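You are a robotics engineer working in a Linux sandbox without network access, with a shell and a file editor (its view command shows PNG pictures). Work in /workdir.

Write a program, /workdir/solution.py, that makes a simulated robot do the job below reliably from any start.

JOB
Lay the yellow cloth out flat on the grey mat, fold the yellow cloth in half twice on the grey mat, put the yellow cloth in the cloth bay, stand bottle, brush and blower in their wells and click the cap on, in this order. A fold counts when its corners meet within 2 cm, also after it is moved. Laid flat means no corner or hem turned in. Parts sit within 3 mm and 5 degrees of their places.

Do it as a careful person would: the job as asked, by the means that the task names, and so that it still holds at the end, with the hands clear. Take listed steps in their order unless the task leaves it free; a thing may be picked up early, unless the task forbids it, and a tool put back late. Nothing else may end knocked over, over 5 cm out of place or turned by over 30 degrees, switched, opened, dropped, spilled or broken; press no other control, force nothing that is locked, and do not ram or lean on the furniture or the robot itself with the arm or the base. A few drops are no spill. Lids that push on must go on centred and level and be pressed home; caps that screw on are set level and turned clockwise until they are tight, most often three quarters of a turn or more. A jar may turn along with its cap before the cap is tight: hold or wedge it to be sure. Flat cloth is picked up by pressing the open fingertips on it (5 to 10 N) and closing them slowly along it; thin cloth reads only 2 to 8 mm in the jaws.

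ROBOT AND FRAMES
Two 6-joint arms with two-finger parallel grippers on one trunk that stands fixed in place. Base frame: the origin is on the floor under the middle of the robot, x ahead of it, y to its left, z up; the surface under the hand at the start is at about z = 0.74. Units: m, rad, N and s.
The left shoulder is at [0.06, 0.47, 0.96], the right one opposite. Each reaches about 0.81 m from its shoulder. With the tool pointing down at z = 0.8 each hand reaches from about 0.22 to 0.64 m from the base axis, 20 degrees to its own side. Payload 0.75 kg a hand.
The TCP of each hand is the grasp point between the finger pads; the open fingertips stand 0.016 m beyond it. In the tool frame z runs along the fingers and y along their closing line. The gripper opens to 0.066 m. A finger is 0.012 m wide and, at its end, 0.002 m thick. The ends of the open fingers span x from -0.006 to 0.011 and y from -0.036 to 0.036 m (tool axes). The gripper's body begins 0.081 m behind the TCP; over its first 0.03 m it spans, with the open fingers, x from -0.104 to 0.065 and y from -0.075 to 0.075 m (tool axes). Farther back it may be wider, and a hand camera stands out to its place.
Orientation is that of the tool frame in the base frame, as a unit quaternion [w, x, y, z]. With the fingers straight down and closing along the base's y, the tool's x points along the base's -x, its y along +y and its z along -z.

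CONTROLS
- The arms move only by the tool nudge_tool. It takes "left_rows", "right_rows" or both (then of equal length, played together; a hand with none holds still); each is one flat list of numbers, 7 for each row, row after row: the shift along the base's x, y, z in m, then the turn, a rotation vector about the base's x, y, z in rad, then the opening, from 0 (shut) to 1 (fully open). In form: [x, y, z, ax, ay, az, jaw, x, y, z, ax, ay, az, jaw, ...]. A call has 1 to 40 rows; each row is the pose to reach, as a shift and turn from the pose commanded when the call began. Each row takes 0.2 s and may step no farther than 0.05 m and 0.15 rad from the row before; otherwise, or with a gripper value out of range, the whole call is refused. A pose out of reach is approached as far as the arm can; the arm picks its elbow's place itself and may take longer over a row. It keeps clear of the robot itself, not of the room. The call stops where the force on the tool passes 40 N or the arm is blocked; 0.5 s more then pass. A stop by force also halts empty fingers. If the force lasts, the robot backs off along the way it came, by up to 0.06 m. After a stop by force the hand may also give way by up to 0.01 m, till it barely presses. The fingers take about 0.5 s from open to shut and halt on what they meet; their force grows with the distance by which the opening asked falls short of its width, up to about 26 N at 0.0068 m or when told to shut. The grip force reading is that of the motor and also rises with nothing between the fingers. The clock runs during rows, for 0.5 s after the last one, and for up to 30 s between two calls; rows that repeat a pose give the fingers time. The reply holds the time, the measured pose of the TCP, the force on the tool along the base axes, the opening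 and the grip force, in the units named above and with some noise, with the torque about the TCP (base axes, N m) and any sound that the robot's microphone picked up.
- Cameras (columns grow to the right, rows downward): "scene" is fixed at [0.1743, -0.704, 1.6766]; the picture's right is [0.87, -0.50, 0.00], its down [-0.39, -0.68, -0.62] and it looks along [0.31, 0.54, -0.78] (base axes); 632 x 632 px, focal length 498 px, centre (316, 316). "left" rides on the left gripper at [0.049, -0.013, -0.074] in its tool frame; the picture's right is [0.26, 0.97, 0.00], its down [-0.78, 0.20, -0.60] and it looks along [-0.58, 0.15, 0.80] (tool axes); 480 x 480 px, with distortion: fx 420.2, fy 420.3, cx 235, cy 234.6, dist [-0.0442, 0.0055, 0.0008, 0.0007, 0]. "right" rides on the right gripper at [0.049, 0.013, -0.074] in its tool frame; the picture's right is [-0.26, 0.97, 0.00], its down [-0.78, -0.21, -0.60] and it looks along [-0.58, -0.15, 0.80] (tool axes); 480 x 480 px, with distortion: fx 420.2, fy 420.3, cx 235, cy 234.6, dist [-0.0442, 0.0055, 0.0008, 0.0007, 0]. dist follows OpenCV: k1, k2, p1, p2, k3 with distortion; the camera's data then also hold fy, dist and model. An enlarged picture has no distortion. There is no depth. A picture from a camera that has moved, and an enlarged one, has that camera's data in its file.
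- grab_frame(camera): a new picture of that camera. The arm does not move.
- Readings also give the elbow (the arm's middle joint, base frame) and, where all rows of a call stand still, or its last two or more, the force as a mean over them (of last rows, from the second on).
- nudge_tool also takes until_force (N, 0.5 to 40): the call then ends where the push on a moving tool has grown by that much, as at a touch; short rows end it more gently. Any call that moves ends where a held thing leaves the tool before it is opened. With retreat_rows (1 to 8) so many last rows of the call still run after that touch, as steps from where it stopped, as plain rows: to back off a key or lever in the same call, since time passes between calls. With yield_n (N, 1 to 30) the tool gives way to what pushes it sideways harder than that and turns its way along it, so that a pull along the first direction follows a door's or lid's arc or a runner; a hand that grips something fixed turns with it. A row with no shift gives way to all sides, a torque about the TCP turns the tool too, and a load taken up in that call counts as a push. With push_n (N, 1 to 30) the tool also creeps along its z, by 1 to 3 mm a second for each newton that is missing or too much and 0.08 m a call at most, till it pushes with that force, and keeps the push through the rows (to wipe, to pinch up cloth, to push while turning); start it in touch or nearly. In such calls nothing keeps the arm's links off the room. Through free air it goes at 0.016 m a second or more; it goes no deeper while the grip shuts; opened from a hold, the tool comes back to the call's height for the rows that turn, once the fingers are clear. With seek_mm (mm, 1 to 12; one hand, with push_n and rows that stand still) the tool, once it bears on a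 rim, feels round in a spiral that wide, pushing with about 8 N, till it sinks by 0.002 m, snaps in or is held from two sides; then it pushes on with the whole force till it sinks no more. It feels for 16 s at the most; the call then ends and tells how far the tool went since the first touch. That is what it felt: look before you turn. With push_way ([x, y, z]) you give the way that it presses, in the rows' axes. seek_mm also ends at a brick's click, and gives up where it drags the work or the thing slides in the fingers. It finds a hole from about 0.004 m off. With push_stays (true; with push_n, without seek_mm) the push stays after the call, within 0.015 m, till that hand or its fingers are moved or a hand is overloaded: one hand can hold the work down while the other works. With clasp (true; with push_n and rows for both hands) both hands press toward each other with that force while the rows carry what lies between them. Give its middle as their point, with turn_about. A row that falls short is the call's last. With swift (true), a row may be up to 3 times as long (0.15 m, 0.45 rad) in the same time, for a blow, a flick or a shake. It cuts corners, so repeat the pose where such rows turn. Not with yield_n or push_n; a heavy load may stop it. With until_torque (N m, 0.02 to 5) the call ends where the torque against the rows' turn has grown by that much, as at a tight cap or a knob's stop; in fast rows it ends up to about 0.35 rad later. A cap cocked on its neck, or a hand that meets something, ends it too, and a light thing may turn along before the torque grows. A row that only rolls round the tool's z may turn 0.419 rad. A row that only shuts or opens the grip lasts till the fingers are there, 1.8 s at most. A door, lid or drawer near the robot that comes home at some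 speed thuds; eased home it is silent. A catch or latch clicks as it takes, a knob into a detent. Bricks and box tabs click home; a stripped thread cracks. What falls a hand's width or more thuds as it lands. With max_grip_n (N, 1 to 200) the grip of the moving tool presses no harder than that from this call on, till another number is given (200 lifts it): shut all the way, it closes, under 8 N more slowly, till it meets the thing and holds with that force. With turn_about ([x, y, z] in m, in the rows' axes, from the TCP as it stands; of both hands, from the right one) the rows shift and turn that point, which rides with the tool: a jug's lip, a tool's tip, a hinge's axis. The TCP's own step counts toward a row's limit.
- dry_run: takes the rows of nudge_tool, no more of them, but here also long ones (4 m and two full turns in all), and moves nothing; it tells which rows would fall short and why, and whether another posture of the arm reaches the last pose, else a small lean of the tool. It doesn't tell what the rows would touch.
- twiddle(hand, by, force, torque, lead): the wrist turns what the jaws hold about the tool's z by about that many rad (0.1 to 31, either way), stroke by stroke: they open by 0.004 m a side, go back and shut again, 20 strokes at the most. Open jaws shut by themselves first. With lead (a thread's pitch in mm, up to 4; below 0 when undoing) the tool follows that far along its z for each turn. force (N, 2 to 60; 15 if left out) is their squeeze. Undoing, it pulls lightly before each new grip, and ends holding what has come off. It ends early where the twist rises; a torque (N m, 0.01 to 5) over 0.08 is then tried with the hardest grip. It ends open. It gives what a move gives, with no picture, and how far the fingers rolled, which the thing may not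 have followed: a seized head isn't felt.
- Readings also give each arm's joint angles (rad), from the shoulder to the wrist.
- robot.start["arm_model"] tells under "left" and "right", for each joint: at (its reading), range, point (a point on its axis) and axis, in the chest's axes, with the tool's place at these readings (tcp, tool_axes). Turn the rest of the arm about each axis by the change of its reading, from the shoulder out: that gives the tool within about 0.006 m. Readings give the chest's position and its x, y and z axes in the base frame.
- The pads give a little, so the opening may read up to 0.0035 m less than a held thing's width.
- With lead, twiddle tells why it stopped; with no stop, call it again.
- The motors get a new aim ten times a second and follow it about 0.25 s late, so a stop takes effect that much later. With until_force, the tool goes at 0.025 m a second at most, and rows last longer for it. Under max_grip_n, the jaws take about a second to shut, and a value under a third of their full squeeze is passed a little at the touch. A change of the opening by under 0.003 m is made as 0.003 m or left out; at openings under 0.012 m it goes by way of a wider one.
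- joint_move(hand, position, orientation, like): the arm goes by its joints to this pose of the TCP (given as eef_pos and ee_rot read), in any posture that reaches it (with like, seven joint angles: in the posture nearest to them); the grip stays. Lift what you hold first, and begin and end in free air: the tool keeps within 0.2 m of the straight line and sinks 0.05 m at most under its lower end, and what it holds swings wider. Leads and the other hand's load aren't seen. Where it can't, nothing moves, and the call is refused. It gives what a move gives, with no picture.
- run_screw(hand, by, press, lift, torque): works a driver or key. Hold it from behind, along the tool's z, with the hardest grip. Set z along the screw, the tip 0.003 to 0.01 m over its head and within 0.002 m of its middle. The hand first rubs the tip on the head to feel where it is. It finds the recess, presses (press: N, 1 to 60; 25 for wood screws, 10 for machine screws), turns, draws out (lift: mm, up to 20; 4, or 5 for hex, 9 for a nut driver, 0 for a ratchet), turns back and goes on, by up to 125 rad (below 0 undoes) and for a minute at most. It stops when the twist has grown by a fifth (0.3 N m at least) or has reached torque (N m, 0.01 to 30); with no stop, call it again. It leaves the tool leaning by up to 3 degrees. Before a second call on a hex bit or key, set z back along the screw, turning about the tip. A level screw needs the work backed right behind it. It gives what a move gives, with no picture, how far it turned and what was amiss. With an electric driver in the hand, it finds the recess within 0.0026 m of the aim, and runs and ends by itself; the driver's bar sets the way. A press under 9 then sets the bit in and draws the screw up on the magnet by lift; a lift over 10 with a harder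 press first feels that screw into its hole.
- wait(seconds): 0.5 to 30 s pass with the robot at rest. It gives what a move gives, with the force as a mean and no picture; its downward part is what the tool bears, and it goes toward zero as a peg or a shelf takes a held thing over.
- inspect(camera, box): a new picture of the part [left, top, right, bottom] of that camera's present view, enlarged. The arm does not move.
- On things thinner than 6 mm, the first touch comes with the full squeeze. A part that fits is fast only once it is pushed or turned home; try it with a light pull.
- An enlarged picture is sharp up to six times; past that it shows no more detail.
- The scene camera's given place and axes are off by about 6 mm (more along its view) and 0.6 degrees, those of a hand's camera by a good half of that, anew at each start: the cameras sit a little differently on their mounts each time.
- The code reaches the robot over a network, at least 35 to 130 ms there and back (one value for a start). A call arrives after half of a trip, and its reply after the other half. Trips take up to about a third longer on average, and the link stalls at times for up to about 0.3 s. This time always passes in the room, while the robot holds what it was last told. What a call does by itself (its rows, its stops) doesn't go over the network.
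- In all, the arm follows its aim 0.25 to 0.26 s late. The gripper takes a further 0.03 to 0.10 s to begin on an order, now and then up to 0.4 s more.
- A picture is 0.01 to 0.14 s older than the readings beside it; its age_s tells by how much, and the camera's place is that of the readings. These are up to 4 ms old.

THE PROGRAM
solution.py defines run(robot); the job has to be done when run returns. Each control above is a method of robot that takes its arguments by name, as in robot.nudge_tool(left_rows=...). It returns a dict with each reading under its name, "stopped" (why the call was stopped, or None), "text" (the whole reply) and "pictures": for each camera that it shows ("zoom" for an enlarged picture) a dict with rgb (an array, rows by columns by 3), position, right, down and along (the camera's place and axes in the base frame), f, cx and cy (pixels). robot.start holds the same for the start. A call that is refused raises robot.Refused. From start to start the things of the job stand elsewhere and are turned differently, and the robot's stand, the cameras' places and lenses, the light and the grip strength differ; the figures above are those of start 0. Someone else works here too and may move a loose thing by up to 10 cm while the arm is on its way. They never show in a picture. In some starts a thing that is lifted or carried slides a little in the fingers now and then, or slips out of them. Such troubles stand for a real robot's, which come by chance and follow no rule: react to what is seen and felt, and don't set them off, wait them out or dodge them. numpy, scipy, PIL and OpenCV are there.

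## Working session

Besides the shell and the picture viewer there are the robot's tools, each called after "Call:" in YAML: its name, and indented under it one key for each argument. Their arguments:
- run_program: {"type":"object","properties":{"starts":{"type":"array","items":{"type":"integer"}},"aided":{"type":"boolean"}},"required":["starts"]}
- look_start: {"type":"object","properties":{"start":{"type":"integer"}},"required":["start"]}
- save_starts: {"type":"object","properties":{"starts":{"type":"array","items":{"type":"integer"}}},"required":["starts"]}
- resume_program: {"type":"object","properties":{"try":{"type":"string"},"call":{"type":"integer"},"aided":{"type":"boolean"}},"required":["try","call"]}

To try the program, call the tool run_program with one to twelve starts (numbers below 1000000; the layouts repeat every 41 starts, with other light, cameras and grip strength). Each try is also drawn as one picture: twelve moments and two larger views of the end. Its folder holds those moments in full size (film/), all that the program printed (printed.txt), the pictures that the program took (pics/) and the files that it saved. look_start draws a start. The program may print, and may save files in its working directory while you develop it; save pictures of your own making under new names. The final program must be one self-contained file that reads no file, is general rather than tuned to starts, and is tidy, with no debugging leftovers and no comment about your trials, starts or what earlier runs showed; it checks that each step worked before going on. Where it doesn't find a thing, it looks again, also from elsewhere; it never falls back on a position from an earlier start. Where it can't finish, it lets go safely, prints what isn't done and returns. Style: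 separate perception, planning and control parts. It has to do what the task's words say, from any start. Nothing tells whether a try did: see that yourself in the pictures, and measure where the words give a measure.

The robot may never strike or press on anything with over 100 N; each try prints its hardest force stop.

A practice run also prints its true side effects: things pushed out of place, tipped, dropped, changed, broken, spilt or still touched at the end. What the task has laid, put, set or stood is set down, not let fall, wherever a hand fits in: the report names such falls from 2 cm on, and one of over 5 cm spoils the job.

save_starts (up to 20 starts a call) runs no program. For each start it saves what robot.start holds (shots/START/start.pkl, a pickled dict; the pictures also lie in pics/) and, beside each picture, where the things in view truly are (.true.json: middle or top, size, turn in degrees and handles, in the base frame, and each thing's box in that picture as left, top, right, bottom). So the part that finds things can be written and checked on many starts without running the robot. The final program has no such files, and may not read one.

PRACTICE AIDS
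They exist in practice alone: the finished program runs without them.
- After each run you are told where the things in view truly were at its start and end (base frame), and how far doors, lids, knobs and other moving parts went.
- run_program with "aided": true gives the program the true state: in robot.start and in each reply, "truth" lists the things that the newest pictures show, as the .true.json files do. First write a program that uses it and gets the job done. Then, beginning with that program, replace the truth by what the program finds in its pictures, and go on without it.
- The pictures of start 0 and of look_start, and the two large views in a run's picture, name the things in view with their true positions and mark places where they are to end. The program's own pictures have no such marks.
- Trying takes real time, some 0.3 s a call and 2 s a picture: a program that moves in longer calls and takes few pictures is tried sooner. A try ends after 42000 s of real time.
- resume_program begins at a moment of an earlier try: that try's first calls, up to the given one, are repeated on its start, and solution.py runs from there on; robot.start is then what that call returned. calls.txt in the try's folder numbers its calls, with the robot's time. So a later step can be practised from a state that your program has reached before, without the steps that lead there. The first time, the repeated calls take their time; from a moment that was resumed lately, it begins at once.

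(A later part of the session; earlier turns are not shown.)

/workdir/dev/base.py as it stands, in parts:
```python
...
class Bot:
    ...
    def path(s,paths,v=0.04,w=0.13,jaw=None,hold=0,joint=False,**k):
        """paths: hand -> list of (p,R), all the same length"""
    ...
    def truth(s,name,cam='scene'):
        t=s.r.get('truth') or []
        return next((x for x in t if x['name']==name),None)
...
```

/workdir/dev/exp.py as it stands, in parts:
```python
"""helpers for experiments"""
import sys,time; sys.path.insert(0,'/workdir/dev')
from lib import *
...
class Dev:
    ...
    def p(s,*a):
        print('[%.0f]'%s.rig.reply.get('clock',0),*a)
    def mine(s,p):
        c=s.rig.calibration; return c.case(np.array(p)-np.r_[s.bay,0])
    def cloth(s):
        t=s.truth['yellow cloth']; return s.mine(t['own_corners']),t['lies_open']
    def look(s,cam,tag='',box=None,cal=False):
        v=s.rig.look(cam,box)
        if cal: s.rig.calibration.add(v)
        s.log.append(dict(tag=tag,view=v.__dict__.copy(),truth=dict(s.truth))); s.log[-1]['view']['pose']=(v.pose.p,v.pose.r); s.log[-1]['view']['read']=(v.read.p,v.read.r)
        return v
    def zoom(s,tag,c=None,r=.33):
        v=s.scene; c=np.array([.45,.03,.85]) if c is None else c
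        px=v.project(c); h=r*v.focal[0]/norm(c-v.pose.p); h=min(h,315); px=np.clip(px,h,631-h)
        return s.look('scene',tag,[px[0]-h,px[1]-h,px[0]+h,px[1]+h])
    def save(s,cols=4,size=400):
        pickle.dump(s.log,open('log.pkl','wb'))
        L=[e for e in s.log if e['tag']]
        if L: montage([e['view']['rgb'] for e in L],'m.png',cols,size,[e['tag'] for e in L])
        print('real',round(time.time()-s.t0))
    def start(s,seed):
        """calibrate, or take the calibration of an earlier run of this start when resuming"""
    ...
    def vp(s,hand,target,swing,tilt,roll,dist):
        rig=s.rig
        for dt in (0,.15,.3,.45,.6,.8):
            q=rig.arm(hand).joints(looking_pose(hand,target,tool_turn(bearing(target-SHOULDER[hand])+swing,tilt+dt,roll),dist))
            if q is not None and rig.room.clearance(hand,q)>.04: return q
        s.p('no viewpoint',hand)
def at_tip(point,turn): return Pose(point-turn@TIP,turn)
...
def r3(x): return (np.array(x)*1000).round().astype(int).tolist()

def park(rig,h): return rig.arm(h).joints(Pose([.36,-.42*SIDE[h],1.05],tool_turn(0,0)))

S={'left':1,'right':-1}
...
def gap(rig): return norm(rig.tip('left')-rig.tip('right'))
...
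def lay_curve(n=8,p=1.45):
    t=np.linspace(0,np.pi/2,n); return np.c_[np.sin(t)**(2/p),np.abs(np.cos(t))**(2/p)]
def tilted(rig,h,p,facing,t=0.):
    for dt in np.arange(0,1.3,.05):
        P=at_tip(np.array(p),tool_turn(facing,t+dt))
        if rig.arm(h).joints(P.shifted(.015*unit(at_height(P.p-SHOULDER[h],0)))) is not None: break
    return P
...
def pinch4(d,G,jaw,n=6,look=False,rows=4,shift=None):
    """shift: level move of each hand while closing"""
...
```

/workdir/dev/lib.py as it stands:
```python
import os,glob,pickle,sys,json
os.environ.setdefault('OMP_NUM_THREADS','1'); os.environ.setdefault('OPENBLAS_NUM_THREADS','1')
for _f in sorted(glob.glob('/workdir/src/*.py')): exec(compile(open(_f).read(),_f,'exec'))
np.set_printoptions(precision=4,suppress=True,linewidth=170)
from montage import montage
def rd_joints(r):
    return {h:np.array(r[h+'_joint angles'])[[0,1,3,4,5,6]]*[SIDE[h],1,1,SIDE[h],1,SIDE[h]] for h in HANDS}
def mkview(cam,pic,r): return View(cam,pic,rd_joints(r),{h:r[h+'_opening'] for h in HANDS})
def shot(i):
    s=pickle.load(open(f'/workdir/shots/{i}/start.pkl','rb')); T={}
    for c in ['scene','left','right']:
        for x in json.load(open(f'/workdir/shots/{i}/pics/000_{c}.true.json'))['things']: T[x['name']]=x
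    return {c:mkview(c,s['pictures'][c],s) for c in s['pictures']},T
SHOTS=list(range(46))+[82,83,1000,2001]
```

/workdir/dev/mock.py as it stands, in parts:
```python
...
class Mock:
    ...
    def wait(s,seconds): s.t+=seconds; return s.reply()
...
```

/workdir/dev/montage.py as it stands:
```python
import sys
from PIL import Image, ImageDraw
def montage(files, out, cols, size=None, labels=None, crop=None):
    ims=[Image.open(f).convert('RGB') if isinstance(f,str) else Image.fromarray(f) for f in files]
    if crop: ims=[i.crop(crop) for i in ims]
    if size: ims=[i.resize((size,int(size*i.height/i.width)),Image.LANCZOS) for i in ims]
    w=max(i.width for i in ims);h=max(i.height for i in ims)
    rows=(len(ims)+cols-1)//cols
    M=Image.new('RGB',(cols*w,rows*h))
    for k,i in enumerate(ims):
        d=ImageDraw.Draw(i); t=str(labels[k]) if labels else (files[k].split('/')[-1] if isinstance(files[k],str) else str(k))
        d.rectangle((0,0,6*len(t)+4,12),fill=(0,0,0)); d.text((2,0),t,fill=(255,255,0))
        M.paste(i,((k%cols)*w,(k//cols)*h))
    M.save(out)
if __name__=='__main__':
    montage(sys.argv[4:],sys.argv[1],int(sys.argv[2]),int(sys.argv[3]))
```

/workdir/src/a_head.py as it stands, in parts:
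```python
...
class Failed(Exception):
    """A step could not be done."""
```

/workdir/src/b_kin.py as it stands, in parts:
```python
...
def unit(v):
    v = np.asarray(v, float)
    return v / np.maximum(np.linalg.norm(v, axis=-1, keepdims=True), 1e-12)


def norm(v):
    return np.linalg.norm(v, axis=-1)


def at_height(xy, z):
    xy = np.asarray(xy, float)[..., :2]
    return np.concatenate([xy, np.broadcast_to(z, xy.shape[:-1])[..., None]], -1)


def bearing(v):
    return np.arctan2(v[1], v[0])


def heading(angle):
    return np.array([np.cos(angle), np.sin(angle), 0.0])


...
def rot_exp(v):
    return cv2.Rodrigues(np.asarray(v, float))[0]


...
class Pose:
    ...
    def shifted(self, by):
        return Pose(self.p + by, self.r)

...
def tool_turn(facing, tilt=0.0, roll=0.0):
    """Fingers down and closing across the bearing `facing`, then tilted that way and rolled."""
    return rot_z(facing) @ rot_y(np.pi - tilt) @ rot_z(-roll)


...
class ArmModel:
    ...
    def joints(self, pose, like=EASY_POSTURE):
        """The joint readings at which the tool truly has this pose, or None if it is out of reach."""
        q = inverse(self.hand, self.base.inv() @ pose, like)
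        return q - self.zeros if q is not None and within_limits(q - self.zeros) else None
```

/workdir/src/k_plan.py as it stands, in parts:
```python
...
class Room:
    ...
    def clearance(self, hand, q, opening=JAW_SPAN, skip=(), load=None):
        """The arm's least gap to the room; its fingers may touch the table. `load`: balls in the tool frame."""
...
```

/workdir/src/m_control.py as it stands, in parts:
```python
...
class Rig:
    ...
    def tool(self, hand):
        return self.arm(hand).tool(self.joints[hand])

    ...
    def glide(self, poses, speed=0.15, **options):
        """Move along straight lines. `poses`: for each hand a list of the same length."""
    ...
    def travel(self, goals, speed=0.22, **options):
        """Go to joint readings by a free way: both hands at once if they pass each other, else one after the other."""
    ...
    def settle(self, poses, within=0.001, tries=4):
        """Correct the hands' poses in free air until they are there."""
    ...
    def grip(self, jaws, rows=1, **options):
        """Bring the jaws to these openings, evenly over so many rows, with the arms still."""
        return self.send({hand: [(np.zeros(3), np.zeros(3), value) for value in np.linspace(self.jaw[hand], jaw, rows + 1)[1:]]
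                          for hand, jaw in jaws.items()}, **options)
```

View /workdir/runs/015_start2/m.png

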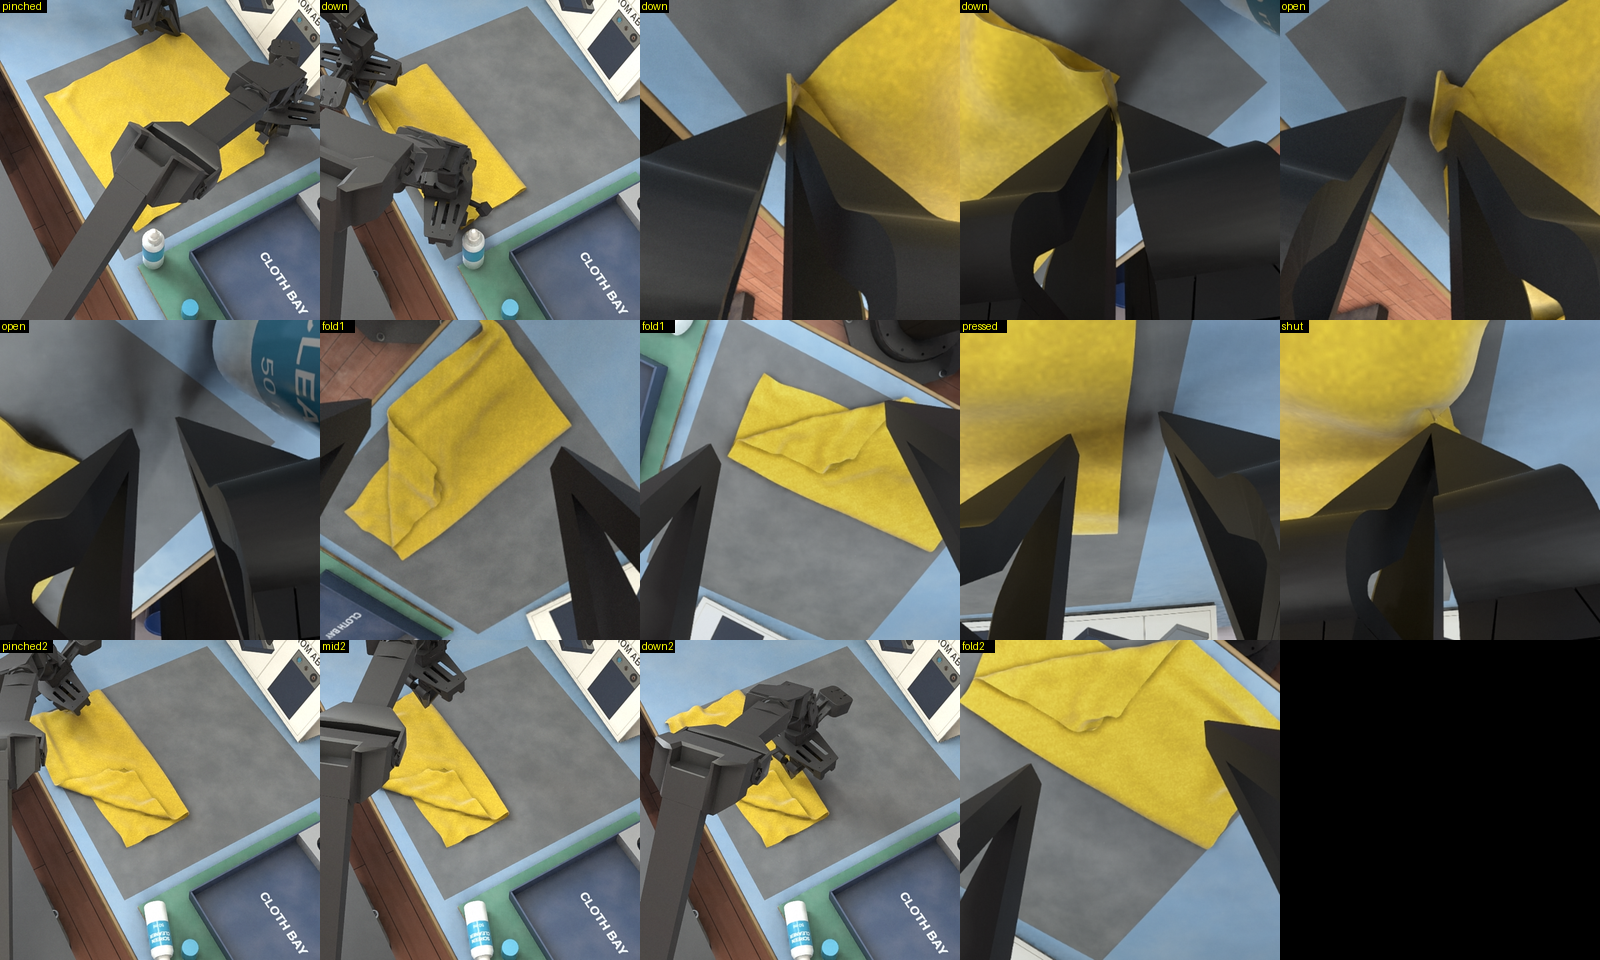

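```bash
cd /workdir; cat >> dev/exp.py <<'EOF'
class Cyl:
    def __init__(s,foot,axis,r,h): s.foot,s.axis,s.r,s.h=foot,axis,r,h
    def distance(s,P):
        t=(P-s.foot)@s.axis; rad=norm(P-s.foot-t[:,None]*s.axis); b=np.c_[rad-s.r,np.maximum(-t,t-s.h)]
        return norm(np.maximum(b,0))+np.minimum(b.max(1),0)
def true_parts(d):
    for n,t in d.truth.items():
        if n.split()[-1] in ('bottle','brush','blower','cap') and 'size' in t:
            c=d.mine(t['centre']); h=t['size'][2]; r=t['size'][0]/2
            d.rig.room.parts[n]=Cyl(c-h/2*UP,UP,r,h) if t['tilt']<30 else Cyl(c-r*UP,UP,h/2,2*r)
LEANS=[np.zeros(3)]+[size*heading(a) for size in np.arange(.08,1.1,.08) for a in np.arange(12)*np.pi/6]
def leaning(f,ln): return rot_exp(np.cross(ln,UP))@tool_turn(f)
def hold2(rig,h,p,f,ln=np.zeros(3),margin=.012,opening=.025):
    out=unit(at_height(p-SHOULDER[h],0))
    for e in LEANS:
        P=at_tip(p,leaning(f,ln+e)); q=rig.arm(h).joints(P)
        if q is not None and rig.arm(h).joints(P.shifted(.012*out)) is not None and rig.room.clearance(h,q,opening)>=margin: return P,ln+e
    raise Failed('no hold %s %s'%(h,p))
def arc(rig,h,e,f0,f1,height,l0,n=10):
    g=rig.tip(h); l1=hold2(rig,h,e,f1)[1]
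    return [hold2(rig,h,g+t*(e-g)+UP*height*np.abs(np.sin(np.pi*t))**.9,f0+(f1-f0)*t**1.5,l0+t*(l1-l0))[0] for t in np.linspace(0,1,n+1)[1:]]
def lean_of(R): v=at_height(R[:,2],0); return unit(v)*np.arcsin(min(1,norm(v)))
EOF
cat > solution.py <<'EOF'
import sys; sys.path.insert(0,'/workdir/dev')
from exp import *
def run(robot):
    d=Dev(robot); rig=d.rig
    def rep(tag,pic=True):
        d.zoom(tag if pic else '',np.array([.42,-.12,.76]),.22); C,o=d.cloth(); d.p(tag,r3(C),o)
    try:
        d.start(2); cal=rig.calibration; d.look('left'); d.look('scene'); true_parts(d); C,o=d.cloth(); K={'left':2,'right':1}; N={'left':3,'right':0}
        cen=C.mean(0); G={}; E={}; F={}
        for h in HANDS:
            u=unit(at_height(C[K[h]]-cen,0)); g=at_height(C[K[h]]-.011*u,TABLE); F[h]=f=bearing(u)-S[h]*np.pi/2; G[h]=(g,tilted(rig,h,g,f,.1).r)
        pinch4(d,G,jaw=.45); rep('pinched',0); C,o=d.cloth()
        P={}
        for h in HANDS:
            u2=unit(at_height(C[N[h]]-cen,0)); e=at_height(C[N[h]]-.028*u2,TABLE+.005); E[h]=(e,u2)
            P[h]=arc(rig,h,e,F[h],F[h]-S[h]*np.pi/2,.125,lean_of(G[h][1]))
        d.p('lean',[lean_of(P[h][-1].r).round(2) for h in G])
        rig.glide(P,.12); rig.settle({h:P[h][-1] for h in G},.002,2); rep('down',0); d.p([r3(rig.tip(h)-E[h][0]) for h in G],gap(rig)); [d.look(h,'down') for h in G]
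        rig.grip({h:.35 for h in G},3); [d.look(h,'open') for h in G]; d.p('open',r3(d.cloth()[0]))
        rig.glide({h:[rig.tool(h).shifted(.003*E[h][1]+.02*UP),rig.tool(h).shifted(.003*E[h][1]+.06*UP)] for h in G},.06);[d.look(h,'up') for h in G]
        rig.travel({h:d.vp(h,cen-[.07,-.08*S[h],0],0,-.3,0,.36) for h in G},jaws={h:1 for h in G}); [d.look(h,'fold1') for h in G]; C,o=d.cloth(); d.p(r3(C),o,'miss',r3(C[1]-C[0]),r3(C[2]-C[3]))
        # fold 2
        h='right'; rig.travel({'left':park(rig,'left')})
        A=at_height((C[2]+C[3])/2,TABLE); B=at_height((C[0]+C[1])/2,TABLE); ey=unit(A-B); ex=np.cross(ey,UP); f=bearing(ex)
        g=A+.07*ex-.024*ey; R=tilted(rig,h,g,f,.1).r; pinch4(d,{h:(g,R)},jaw=.45,look=True); rep('pinched2',0); C,o=d.cloth(); B=at_height((C[0]+C[1])/2,TABLE)
        P=arc(rig,h,B+.07*ex+.03*ey+.009*UP,f,f,.115,lean_of(R))
        rig.glide({h:P[:5]},.12); rep('mid2'); d.look(h,'mid2'); rig.glide({h:P[5:]},.1); rig.settle({h:P[-1]},.002,2); rep('down2')
        rig.grip({h:.4},3); rig.glide({h:[rig.tool(h).shifted(.02*UP),rig.tool(h).shifted(.06*UP)]},.06)
        rig.travel({h:d.vp(h,B+.07*ex+.08*ey,0,-.3,0,.3)},jaws={h:1}); d.look(h,'fold2'); C,o=d.cloth(); d.p(r3(C),o,'miss',r3(C-C[0]))
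    finally: d.save(5,320)
EOF
```

```text
(no output)
```

Call:
resume_program:
  try: "013_start2"
  call: 64
  aided: true

```text
start 2: the program ran to its end; ended at 161 s after 48 calls; force stops 0; side effects: none; picture: runs/016_start2/film.png
truly, at the start (base frame, m): yellow cloth middle [0.498, 0.123, 0.76], its own corners [[0.409, 0.2, 0.75], [0.433, 0.126, 0.741], [0.521, 0.012, 0.742], [0.519, 0.205, 0.752]], 24% lying open; cloth bay top [0.473, -0.47, 0.752], turned -90.0 degrees; screen cleaner bottle middle [0.323, -0.343, 0.799], turned 158.0 degrees; red vent brush middle [0.329, -0.498, 0.79], turned -90.0 degrees; black dust blower middle [0.329, -0.565, 0.798], turned -90.0 degrees; blue spray cap middle [0.329, -0.44, 0.762], turned -90.0 degrees; cleaning board middle [0.467, -0.47, 0.744], turned -90.0 degrees; blue cleaning case middle [0.502, -0.47, 0.762], turned -90.0 degrees; white lead plug middle [0.596, -0.643, 0.752], turned 0.0 degrees
truly, at the end (base frame, m): yellow cloth middle [0.372, -0.19, 0.749], its own corners [[0.309, -0.27, 0.743], [0.352, -0.249, 0.753], [0.372, -0.188, 0.788], [0.325, -0.196, 0.771]], 21% lying open; grey mat top [0.485, -0.12, 0.74], turned -90.0 degrees; cloth bay top [0.473, -0.47, 0.752], turned -90.0 degrees; screen cleaner bottle middle [0.323, -0.343, 0.799], turned 158.0 degrees; red vent brush middle [0.329, -0.498, 0.79], turned -90.0 degrees; black dust blower middle [0.329, -0.565, 0.798], turned -90.0 degrees; blue spray cap middle [0.329, -0.44, 0.762], turned -90.0 degrees; cleaning board middle [0.467, -0.47, 0.744], turned -90.0 degrees; blue cleaning case middle [0.502, -0.47, 0.762], turned -90.0 degrees
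[115] push [[1, -3, 6], [3, 3, 3]] [8.53, 7.35]
[118] shut [(0.002, 32.8, [1, -6, 5]), (0.0027, 20.9, [4, 7, 2])]
[118] pinched [[332, -286, 741], [613, -238, 744], [601, 29, 752], [305, 27, 744]] 0.96
[118] lean [array([-0., -0.,  0.]), array([-0.  , -0.16,  0.  ])]
[124] down [[318, -290, 743], [350, -260, 747], [315, -4, 745], [302, 24, 742]] 0.44
[124] [[0, -2, 2], [1, 2, 0]] 0.26840394349256014
[126] open [[313, -279, 747], [355, -256, 755], [323, -4, 743], [301, 23, 742]]
[135] [[310, -282, 743], [355, -266, 753], [325, 0, 767], [301, 30, 744]] 0.45 miss [45, 15, 10] [24, -30, 23]
[146] push [[0, 1, 2]] [7.4]
[148] shut [(0.002, 33.3, [1, 3, 2])]
[148] pinched2 [[313, -266, 743], [356, -246, 753], [353, 37, 770], [311, 15, 743]] 0.41
[151] mid2 [[312, -269, 743], [355, -248, 753], [362, -75, 868], [324, -86, 838]] 0.26
[155] down2 [[312, -269, 743], [356, -248, 753], [385, -193, 784], [336, -204, 781]] 0.21
[161] [[314, -268, 743], [357, -246, 753], [376, -185, 788], [329, -194, 771]] 0.21 miss [[0, 0, 0], [43, 21, 10], [63, 82, 45], [16, 74, 28]]
real 467
```

View /workdir/runs/016_start2/m.png

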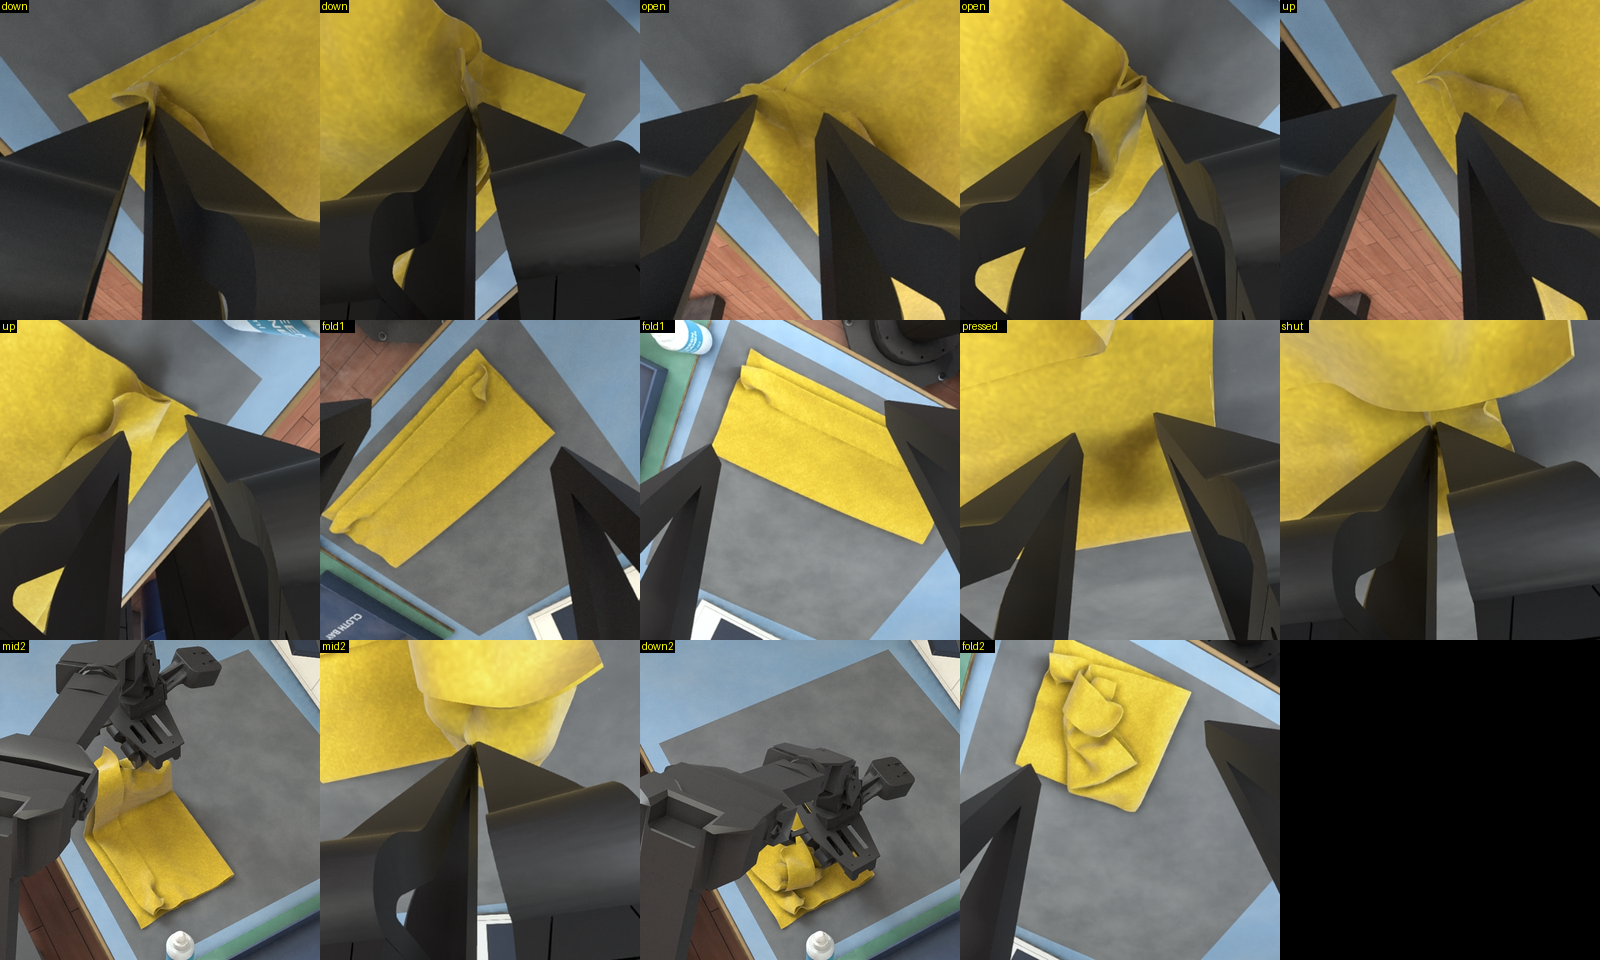

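```bash
cd /workdir/dev; cat > show.py <<'EOF'
"""python show.py RUN idx,idx,... [cols size]: montage of tagged pictures"""
import sys,pickle; from montage import montage
L=[e for e in pickle.load(open(f'/workdir/runs/{sys.argv[1]}/log.pkl','rb')) if e['tag']]
I=[int(i) for i in sys.argv[2].split(',')]
montage([L[i]['view']['rgb'] for i in I],'/workdir/dev/m1.png',int(sys.argv[3]) if len(sys.argv)>3 else 2,int(sys.argv[4]) if len(sys.argv)>4 else 640,[L[i]['tag'] for i in I])
EOF
python show.py 016_start2 0,1,6,7,10,13 3 600
```

```text
(no output)
```

View /workdir/dev/m1.png

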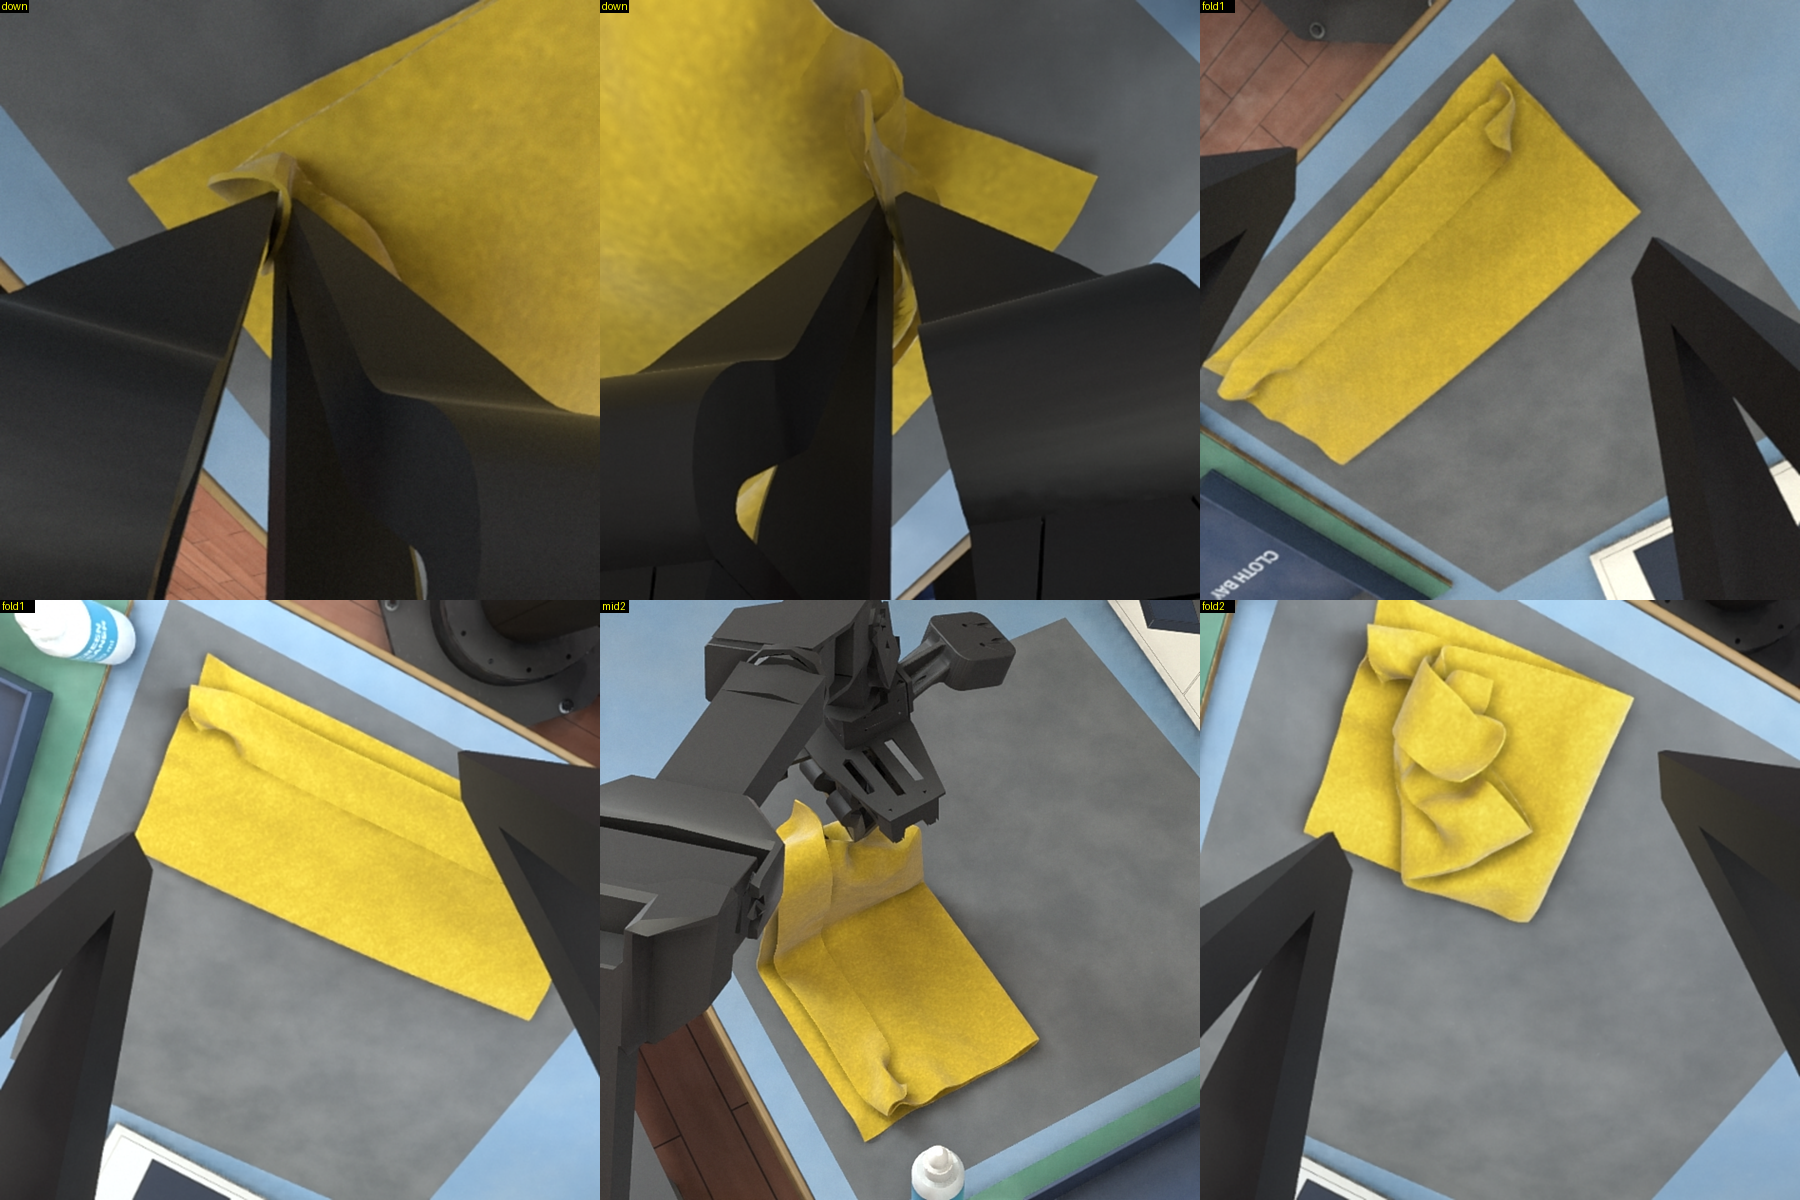

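```bash
cd /workdir; cat >> dev/exp.py <<'EOF'
def lay(rig,h,e,way,f,length,travel,l1,p=1.8,n=8,z0=None):
    """from above e-travel*way down to e; the fingers end leaning l1"""
    l1=hold2(rig,h,e,f,l1)[1]; top=e-travel*way
    P=[hold2(rig,h,at_height(top,TABLE+length+.025),f)[0]]
    for a,b in lay_curve(n,p):
        P.append(hold2(rig,h,at_height(top+way*(.02+(travel-.02)*a),e[2]+(TABLE+length-e[2])*b),f,l1*(1-b))[0])
    return P
EOF
cat > solution.py <<'EOF'
import sys; sys.path.insert(0,'/workdir/dev')
from exp import *
def run(robot):
    d=Dev(robot); rig=d.rig
    def rep(tag,pic=True):
        d.zoom(tag if pic else '',np.array([.47,-.12,.8]),.25); C,o=d.cloth(); d.p(tag,r3(C),o)
    try:
        d.start(2); cal=rig.calibration; d.look('left'); d.look('scene'); true_parts(d); C,o=d.cloth(); K={'left':2,'right':1}; N={'left':3,'right':0}
        C=at_height(C,TABLE); cen=C.mean(0); G={}; F={}; ey=unit(C[2]+C[3]-C[0]-C[1]); ex=np.cross(ey,UP); X=np.array([1.,0,0]); Y=np.array([0,1.,0])
        for h in HANDS:
            g=(C[K[h]]+C[N[h]])/2-S[h]*.01*ey; F[h]=f=bearing(-S[h]*ey); G[h]=(g,tilted(rig,h,g,f,.15).r)
        pinch4(d,G,jaw=.5,look=True); rep('pinched',0); w=gap(rig)/2
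        mid=cal.mat([-.05,0,TABLE+.008])
        rig.glide({h:[hold2(rig,h,at_height(rig.tip(h),TABLE+.17),F[h])[0]] for h in G},.12); rep('up')
        P={h:lay(rig,h,mid+S[h]*w*Y,-X,-S[h]*np.pi/2,.14,.175,.45*X) for h in G}
        rig.glide({h:P[h][:1] for h in G},.1); rig.wait(1.); rep('hang'); rig.glide({h:P[h][1:] for h in G},.1); rep('down')
        rig.grip({h:.2 for h in G},2)
        rig.glide({h:[rig.tool(h).shifted(-.03*rig.tool(h).r[:,2]-.01*X),rig.tool(h).shifted(-.03*rig.tool(h).r[:,2]+.05*UP)] for h in G},.06)
        rig.travel({h:d.vp(h,mid+[.07,.06*S[h],0],0,-.3,0,.36) for h in G},jaws={h:1 for h in G}); [d.look(h,'fold1') for h in G]; C,o=d.cloth(); d.p(r3(C),o,'miss',r3(C[1]-C[0]),r3(C[2]-C[3]))
        # fold 2
        h='right'; rig.travel({'left':park(rig,'left')})
        A=at_height((C[2]+C[3])/2,TABLE); B=at_height((C[0]+C[1])/2,TABLE); ey=unit(A-B); ex=np.cross(ey,UP); f=bearing(ex)
        g=(A+B)/2-.065*ex; R=tilted(rig,h,g,f,.1).r; pinch4(d,{h:(g,R)},jaw=.8,n=8,look=True); rep('pinched2',0)
        rig.glide({h:[hold2(rig,h,at_height(rig.tip(h),TABLE+.08),f)[0]]},.1); rep('half'); rig.glide({h:[hold2(rig,h,at_height(rig.tip(h),TABLE+.17),f)[0]]},.1); rep('up2')
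        P=lay(rig,h,cal.mat([.02,-.12,TABLE+.01]),-Y,0,.135,.17,.45*Y)
        rig.glide({h:P[:1]},.1); rig.wait(1.); rig.glide({h:P[1:]},.1); rep('down2')
        rig.grip({h:.25},2); rig.glide({h:[rig.tool(h).shifted(-.04*rig.tool(h).r[:,2]-.01*Y),rig.tool(h).shifted(-.04*rig.tool(h).r[:,2]+.05*UP)]},.06)
        rig.travel({h:d.vp(h,cal.mat([.02,-.04,TABLE]),0,-.3,0,.3)},jaws={h:1}); d.look(h,'fold2'); C,o=d.cloth(); d.p(r3(C),o,'miss',r3(C-C[0]))
    finally: d.save(5,340)
EOF
```

```text
(no output)
```

Call:
resume_program:
  try: "013_start2"
  call: 64
  aided: true

```text
start 2: the program ran to its end; ended at 164 s after 49 calls; force stops 0; side effects: none; picture: runs/017_start2/film.png
truly, at the start (base frame, m): yellow cloth middle [0.498, 0.123, 0.76], its own corners [[0.409, 0.2, 0.75], [0.433, 0.126, 0.741], [0.521, 0.012, 0.742], [0.519, 0.205, 0.752]], 24% lying open; cloth bay top [0.473, -0.47, 0.752], turned -90.0 degrees; screen cleaner bottle middle [0.323, -0.343, 0.799], turned 158.0 degrees; red vent brush middle [0.329, -0.498, 0.79], turned -90.0 degrees; black dust blower middle [0.329, -0.565, 0.798], turned -90.0 degrees; blue spray cap middle [0.329, -0.44, 0.762], turned -90.0 degrees; cleaning board middle [0.467, -0.47, 0.744], turned -90.0 degrees; blue cleaning case middle [0.502, -0.47, 0.762], turned -90.0 degrees; white lead plug middle [0.596, -0.643, 0.752], turned 0.0 degrees
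truly, at the end (base frame, m): yellow cloth middle [0.506, -0.177, 0.751], its own corners [[0.557, -0.095, 0.741], [0.575, -0.13, 0.743], [0.569, -0.087, 0.746], [0.556, -0.093, 0.742]], 25% lying open; grey mat top [0.485, -0.12, 0.74], turned -90.0 degrees; cloth bay top [0.473, -0.47, 0.752], turned -90.0 degrees; screen cleaner bottle middle [0.323, -0.343, 0.799], turned 158.0 degrees; red vent brush middle [0.329, -0.498, 0.79], turned -90.0 degrees; black dust blower middle [0.329, -0.565, 0.798], turned -90.0 degrees; blue spray cap middle [0.329, -0.44, 0.762], turned -90.0 degrees; cleaning board middle [0.467, -0.47, 0.744], turned -90.0 degrees; blue cleaning case middle [0.502, -0.47, 0.762], turned -90.0 degrees; leaflet middle [0.814, -0.009, 0.873], turned -95.0 degrees
[113] push [[2, -1, 3], [0, 1, 2]] [8.8, 9.79]
[116] shut [(0.002, 33.4, [1, -2, 3]), (0.002, 29.7, [0, 1, 2])]
[116] pinched [[342, -290, 741], [604, -257, 743], [585, 54, 749], [304, 25, 744]] 0.89
[118] up [[472, -280, 776], [465, -260, 762], [452, 48, 762], [436, 34, 759]] 0.11
[122] hang [[631, -287, 781], [628, -265, 766], [642, 42, 770], [632, 26, 762]] 0.13
[127] down [[557, -283, 741], [586, -260, 743], [568, 50, 750], [564, 34, 741]] 0.5
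[134] [[557, -283, 741], [586, -259, 743], [568, 50, 750], [564, 35, 741]] 0.53 miss [29, 24, 2] [4, 15, 9]
[144] push [[3, 0, 3]] [8.06]
[148] shut [(0.0027, 33.2, [5, 0, 2])]
[148] pinched2 [[560, -260, 741], [589, -236, 743], [571, 34, 750], [567, 23, 741]] 0.45
[150] half [[565, -227, 741], [588, -198, 743], [574, -2, 749], [567, -12, 741]] 0.37
[152] up2 [[546, -114, 762], [570, -113, 787], [565, -94, 766], [546, -107, 763]] 0.1
[158] down2 [[561, -93, 741], [579, -127, 743], [573, -84, 746], [560, -90, 742]] 0.24
[164] [[561, -92, 741], [579, -127, 743], [573, -84, 746], [560, -90, 742]] 0.25 miss [[0, 0, 0], [18, -35, 2], [12, 8, 5], [-1, 2, 1]]
real 545
```

View /workdir/runs/017_start2/m.png

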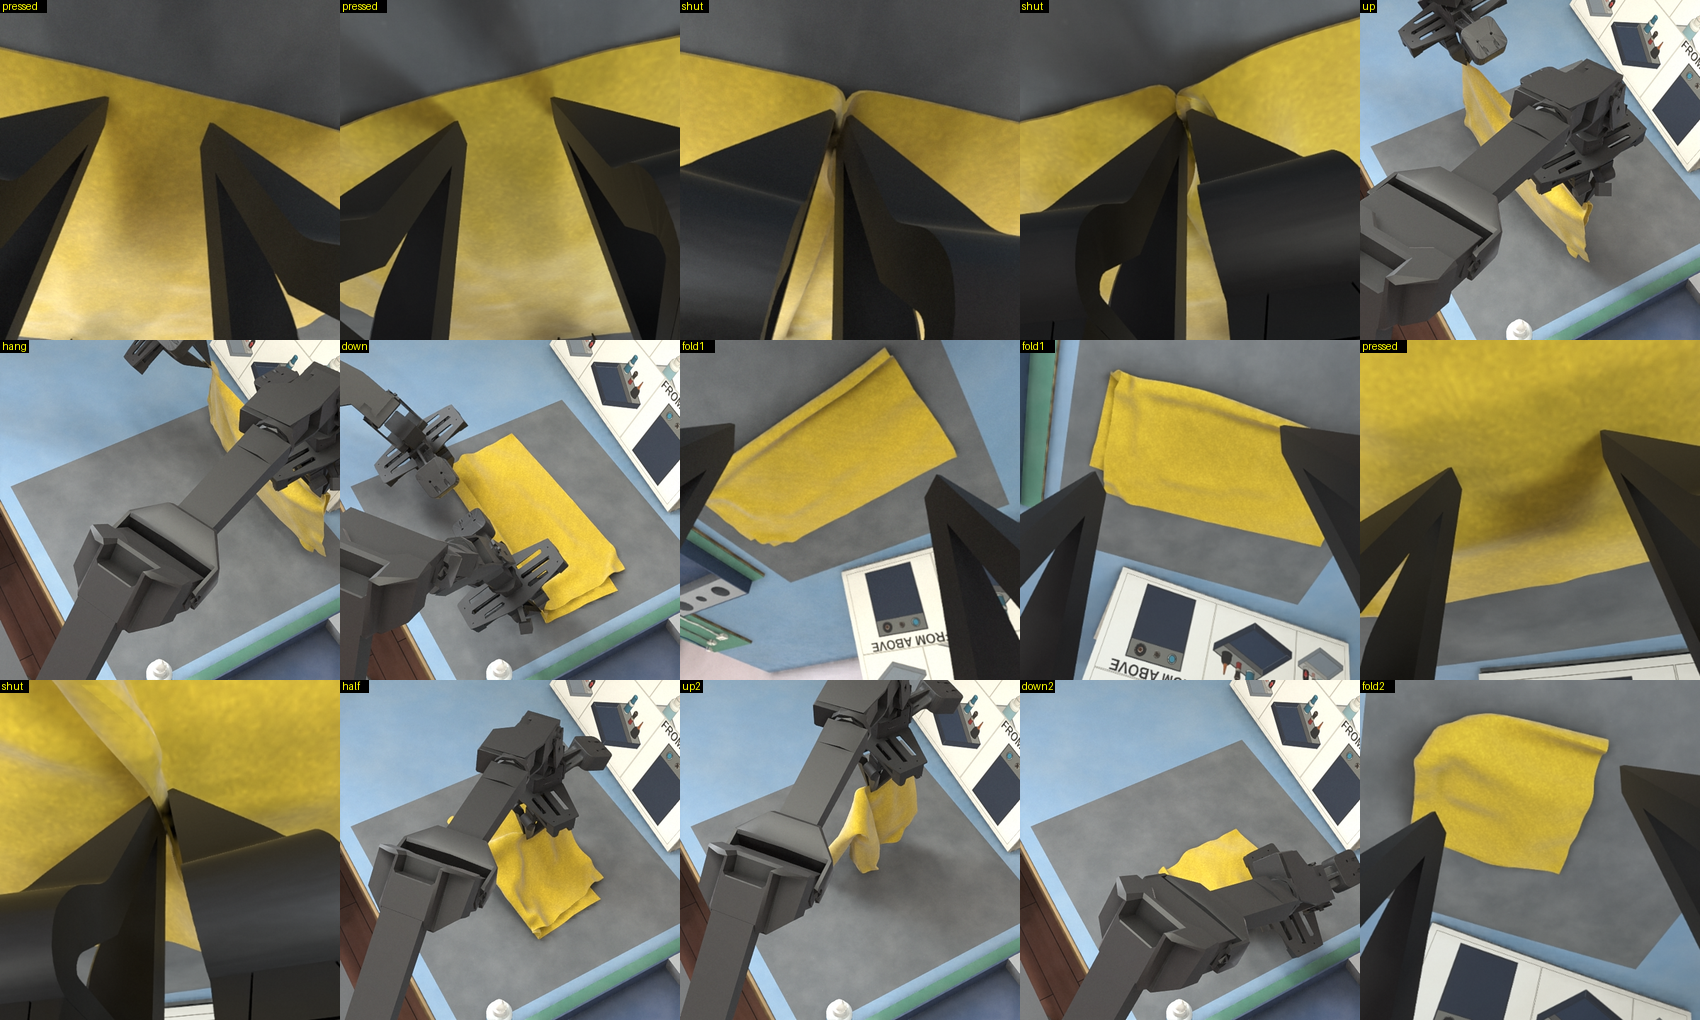

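```bash
cd /workdir/dev; python - <<'EOF'
import pickle
from montage import montage
L=[e for e in pickle.load(open('/workdir/runs/013_start2/log.pkl','rb')) if e['tag']]
print([e['tag'] for e in L])
M=[e for e in pickle.load(open('/workdir/runs/017_start2/log.pkl','rb')) if e['tag']]
E=L[-4:]+[M[2],M[3]]
montage([e['view']['rgb'] for e in E],'m1.png',3,560,[e['tag'] for e in E])
EOF
cat ../runs/013_start2/printed.txt
```

```text
['pressed', 'pressed', 'shut', 'shut', 'up', 'up', 'hang', 'laid', 'open', 'open', 'flat', 'flat']
[81] push [array([ 5., -3.,  5.]), array([2., 2., 2.])] [np.float64(7.24), np.float64(8.4)]
[83] shut [(0.0012, 32.8, np.float64(7.8)), (0.002, 32.7, np.float64(10.7))]
[85] [[-1, -1, 2], [5, -8, 8]] {'left': 0.0012, 'right': 0.002} 289
[89] hang edges [274, 288, 303, 311] [[249, -286, 783], [298, -246, 1050], [292, 42, 1060], [261, 24, 759]] 0.14 {'left': 0.0012, 'right': 0.002}
[94] laid edges [290, 290, 305, 314] [[313, -284, 741], [601, -245, 742], [596, 45, 747], [291, 29, 744]] 0.97 {'left': 0.0012, 'right': 0.002}
[103] [[314, -284, 741], [618, -252, 743], [599, 52, 752], [291, 29, 744]] 0.98 [460, -97, 740]
real 186
```

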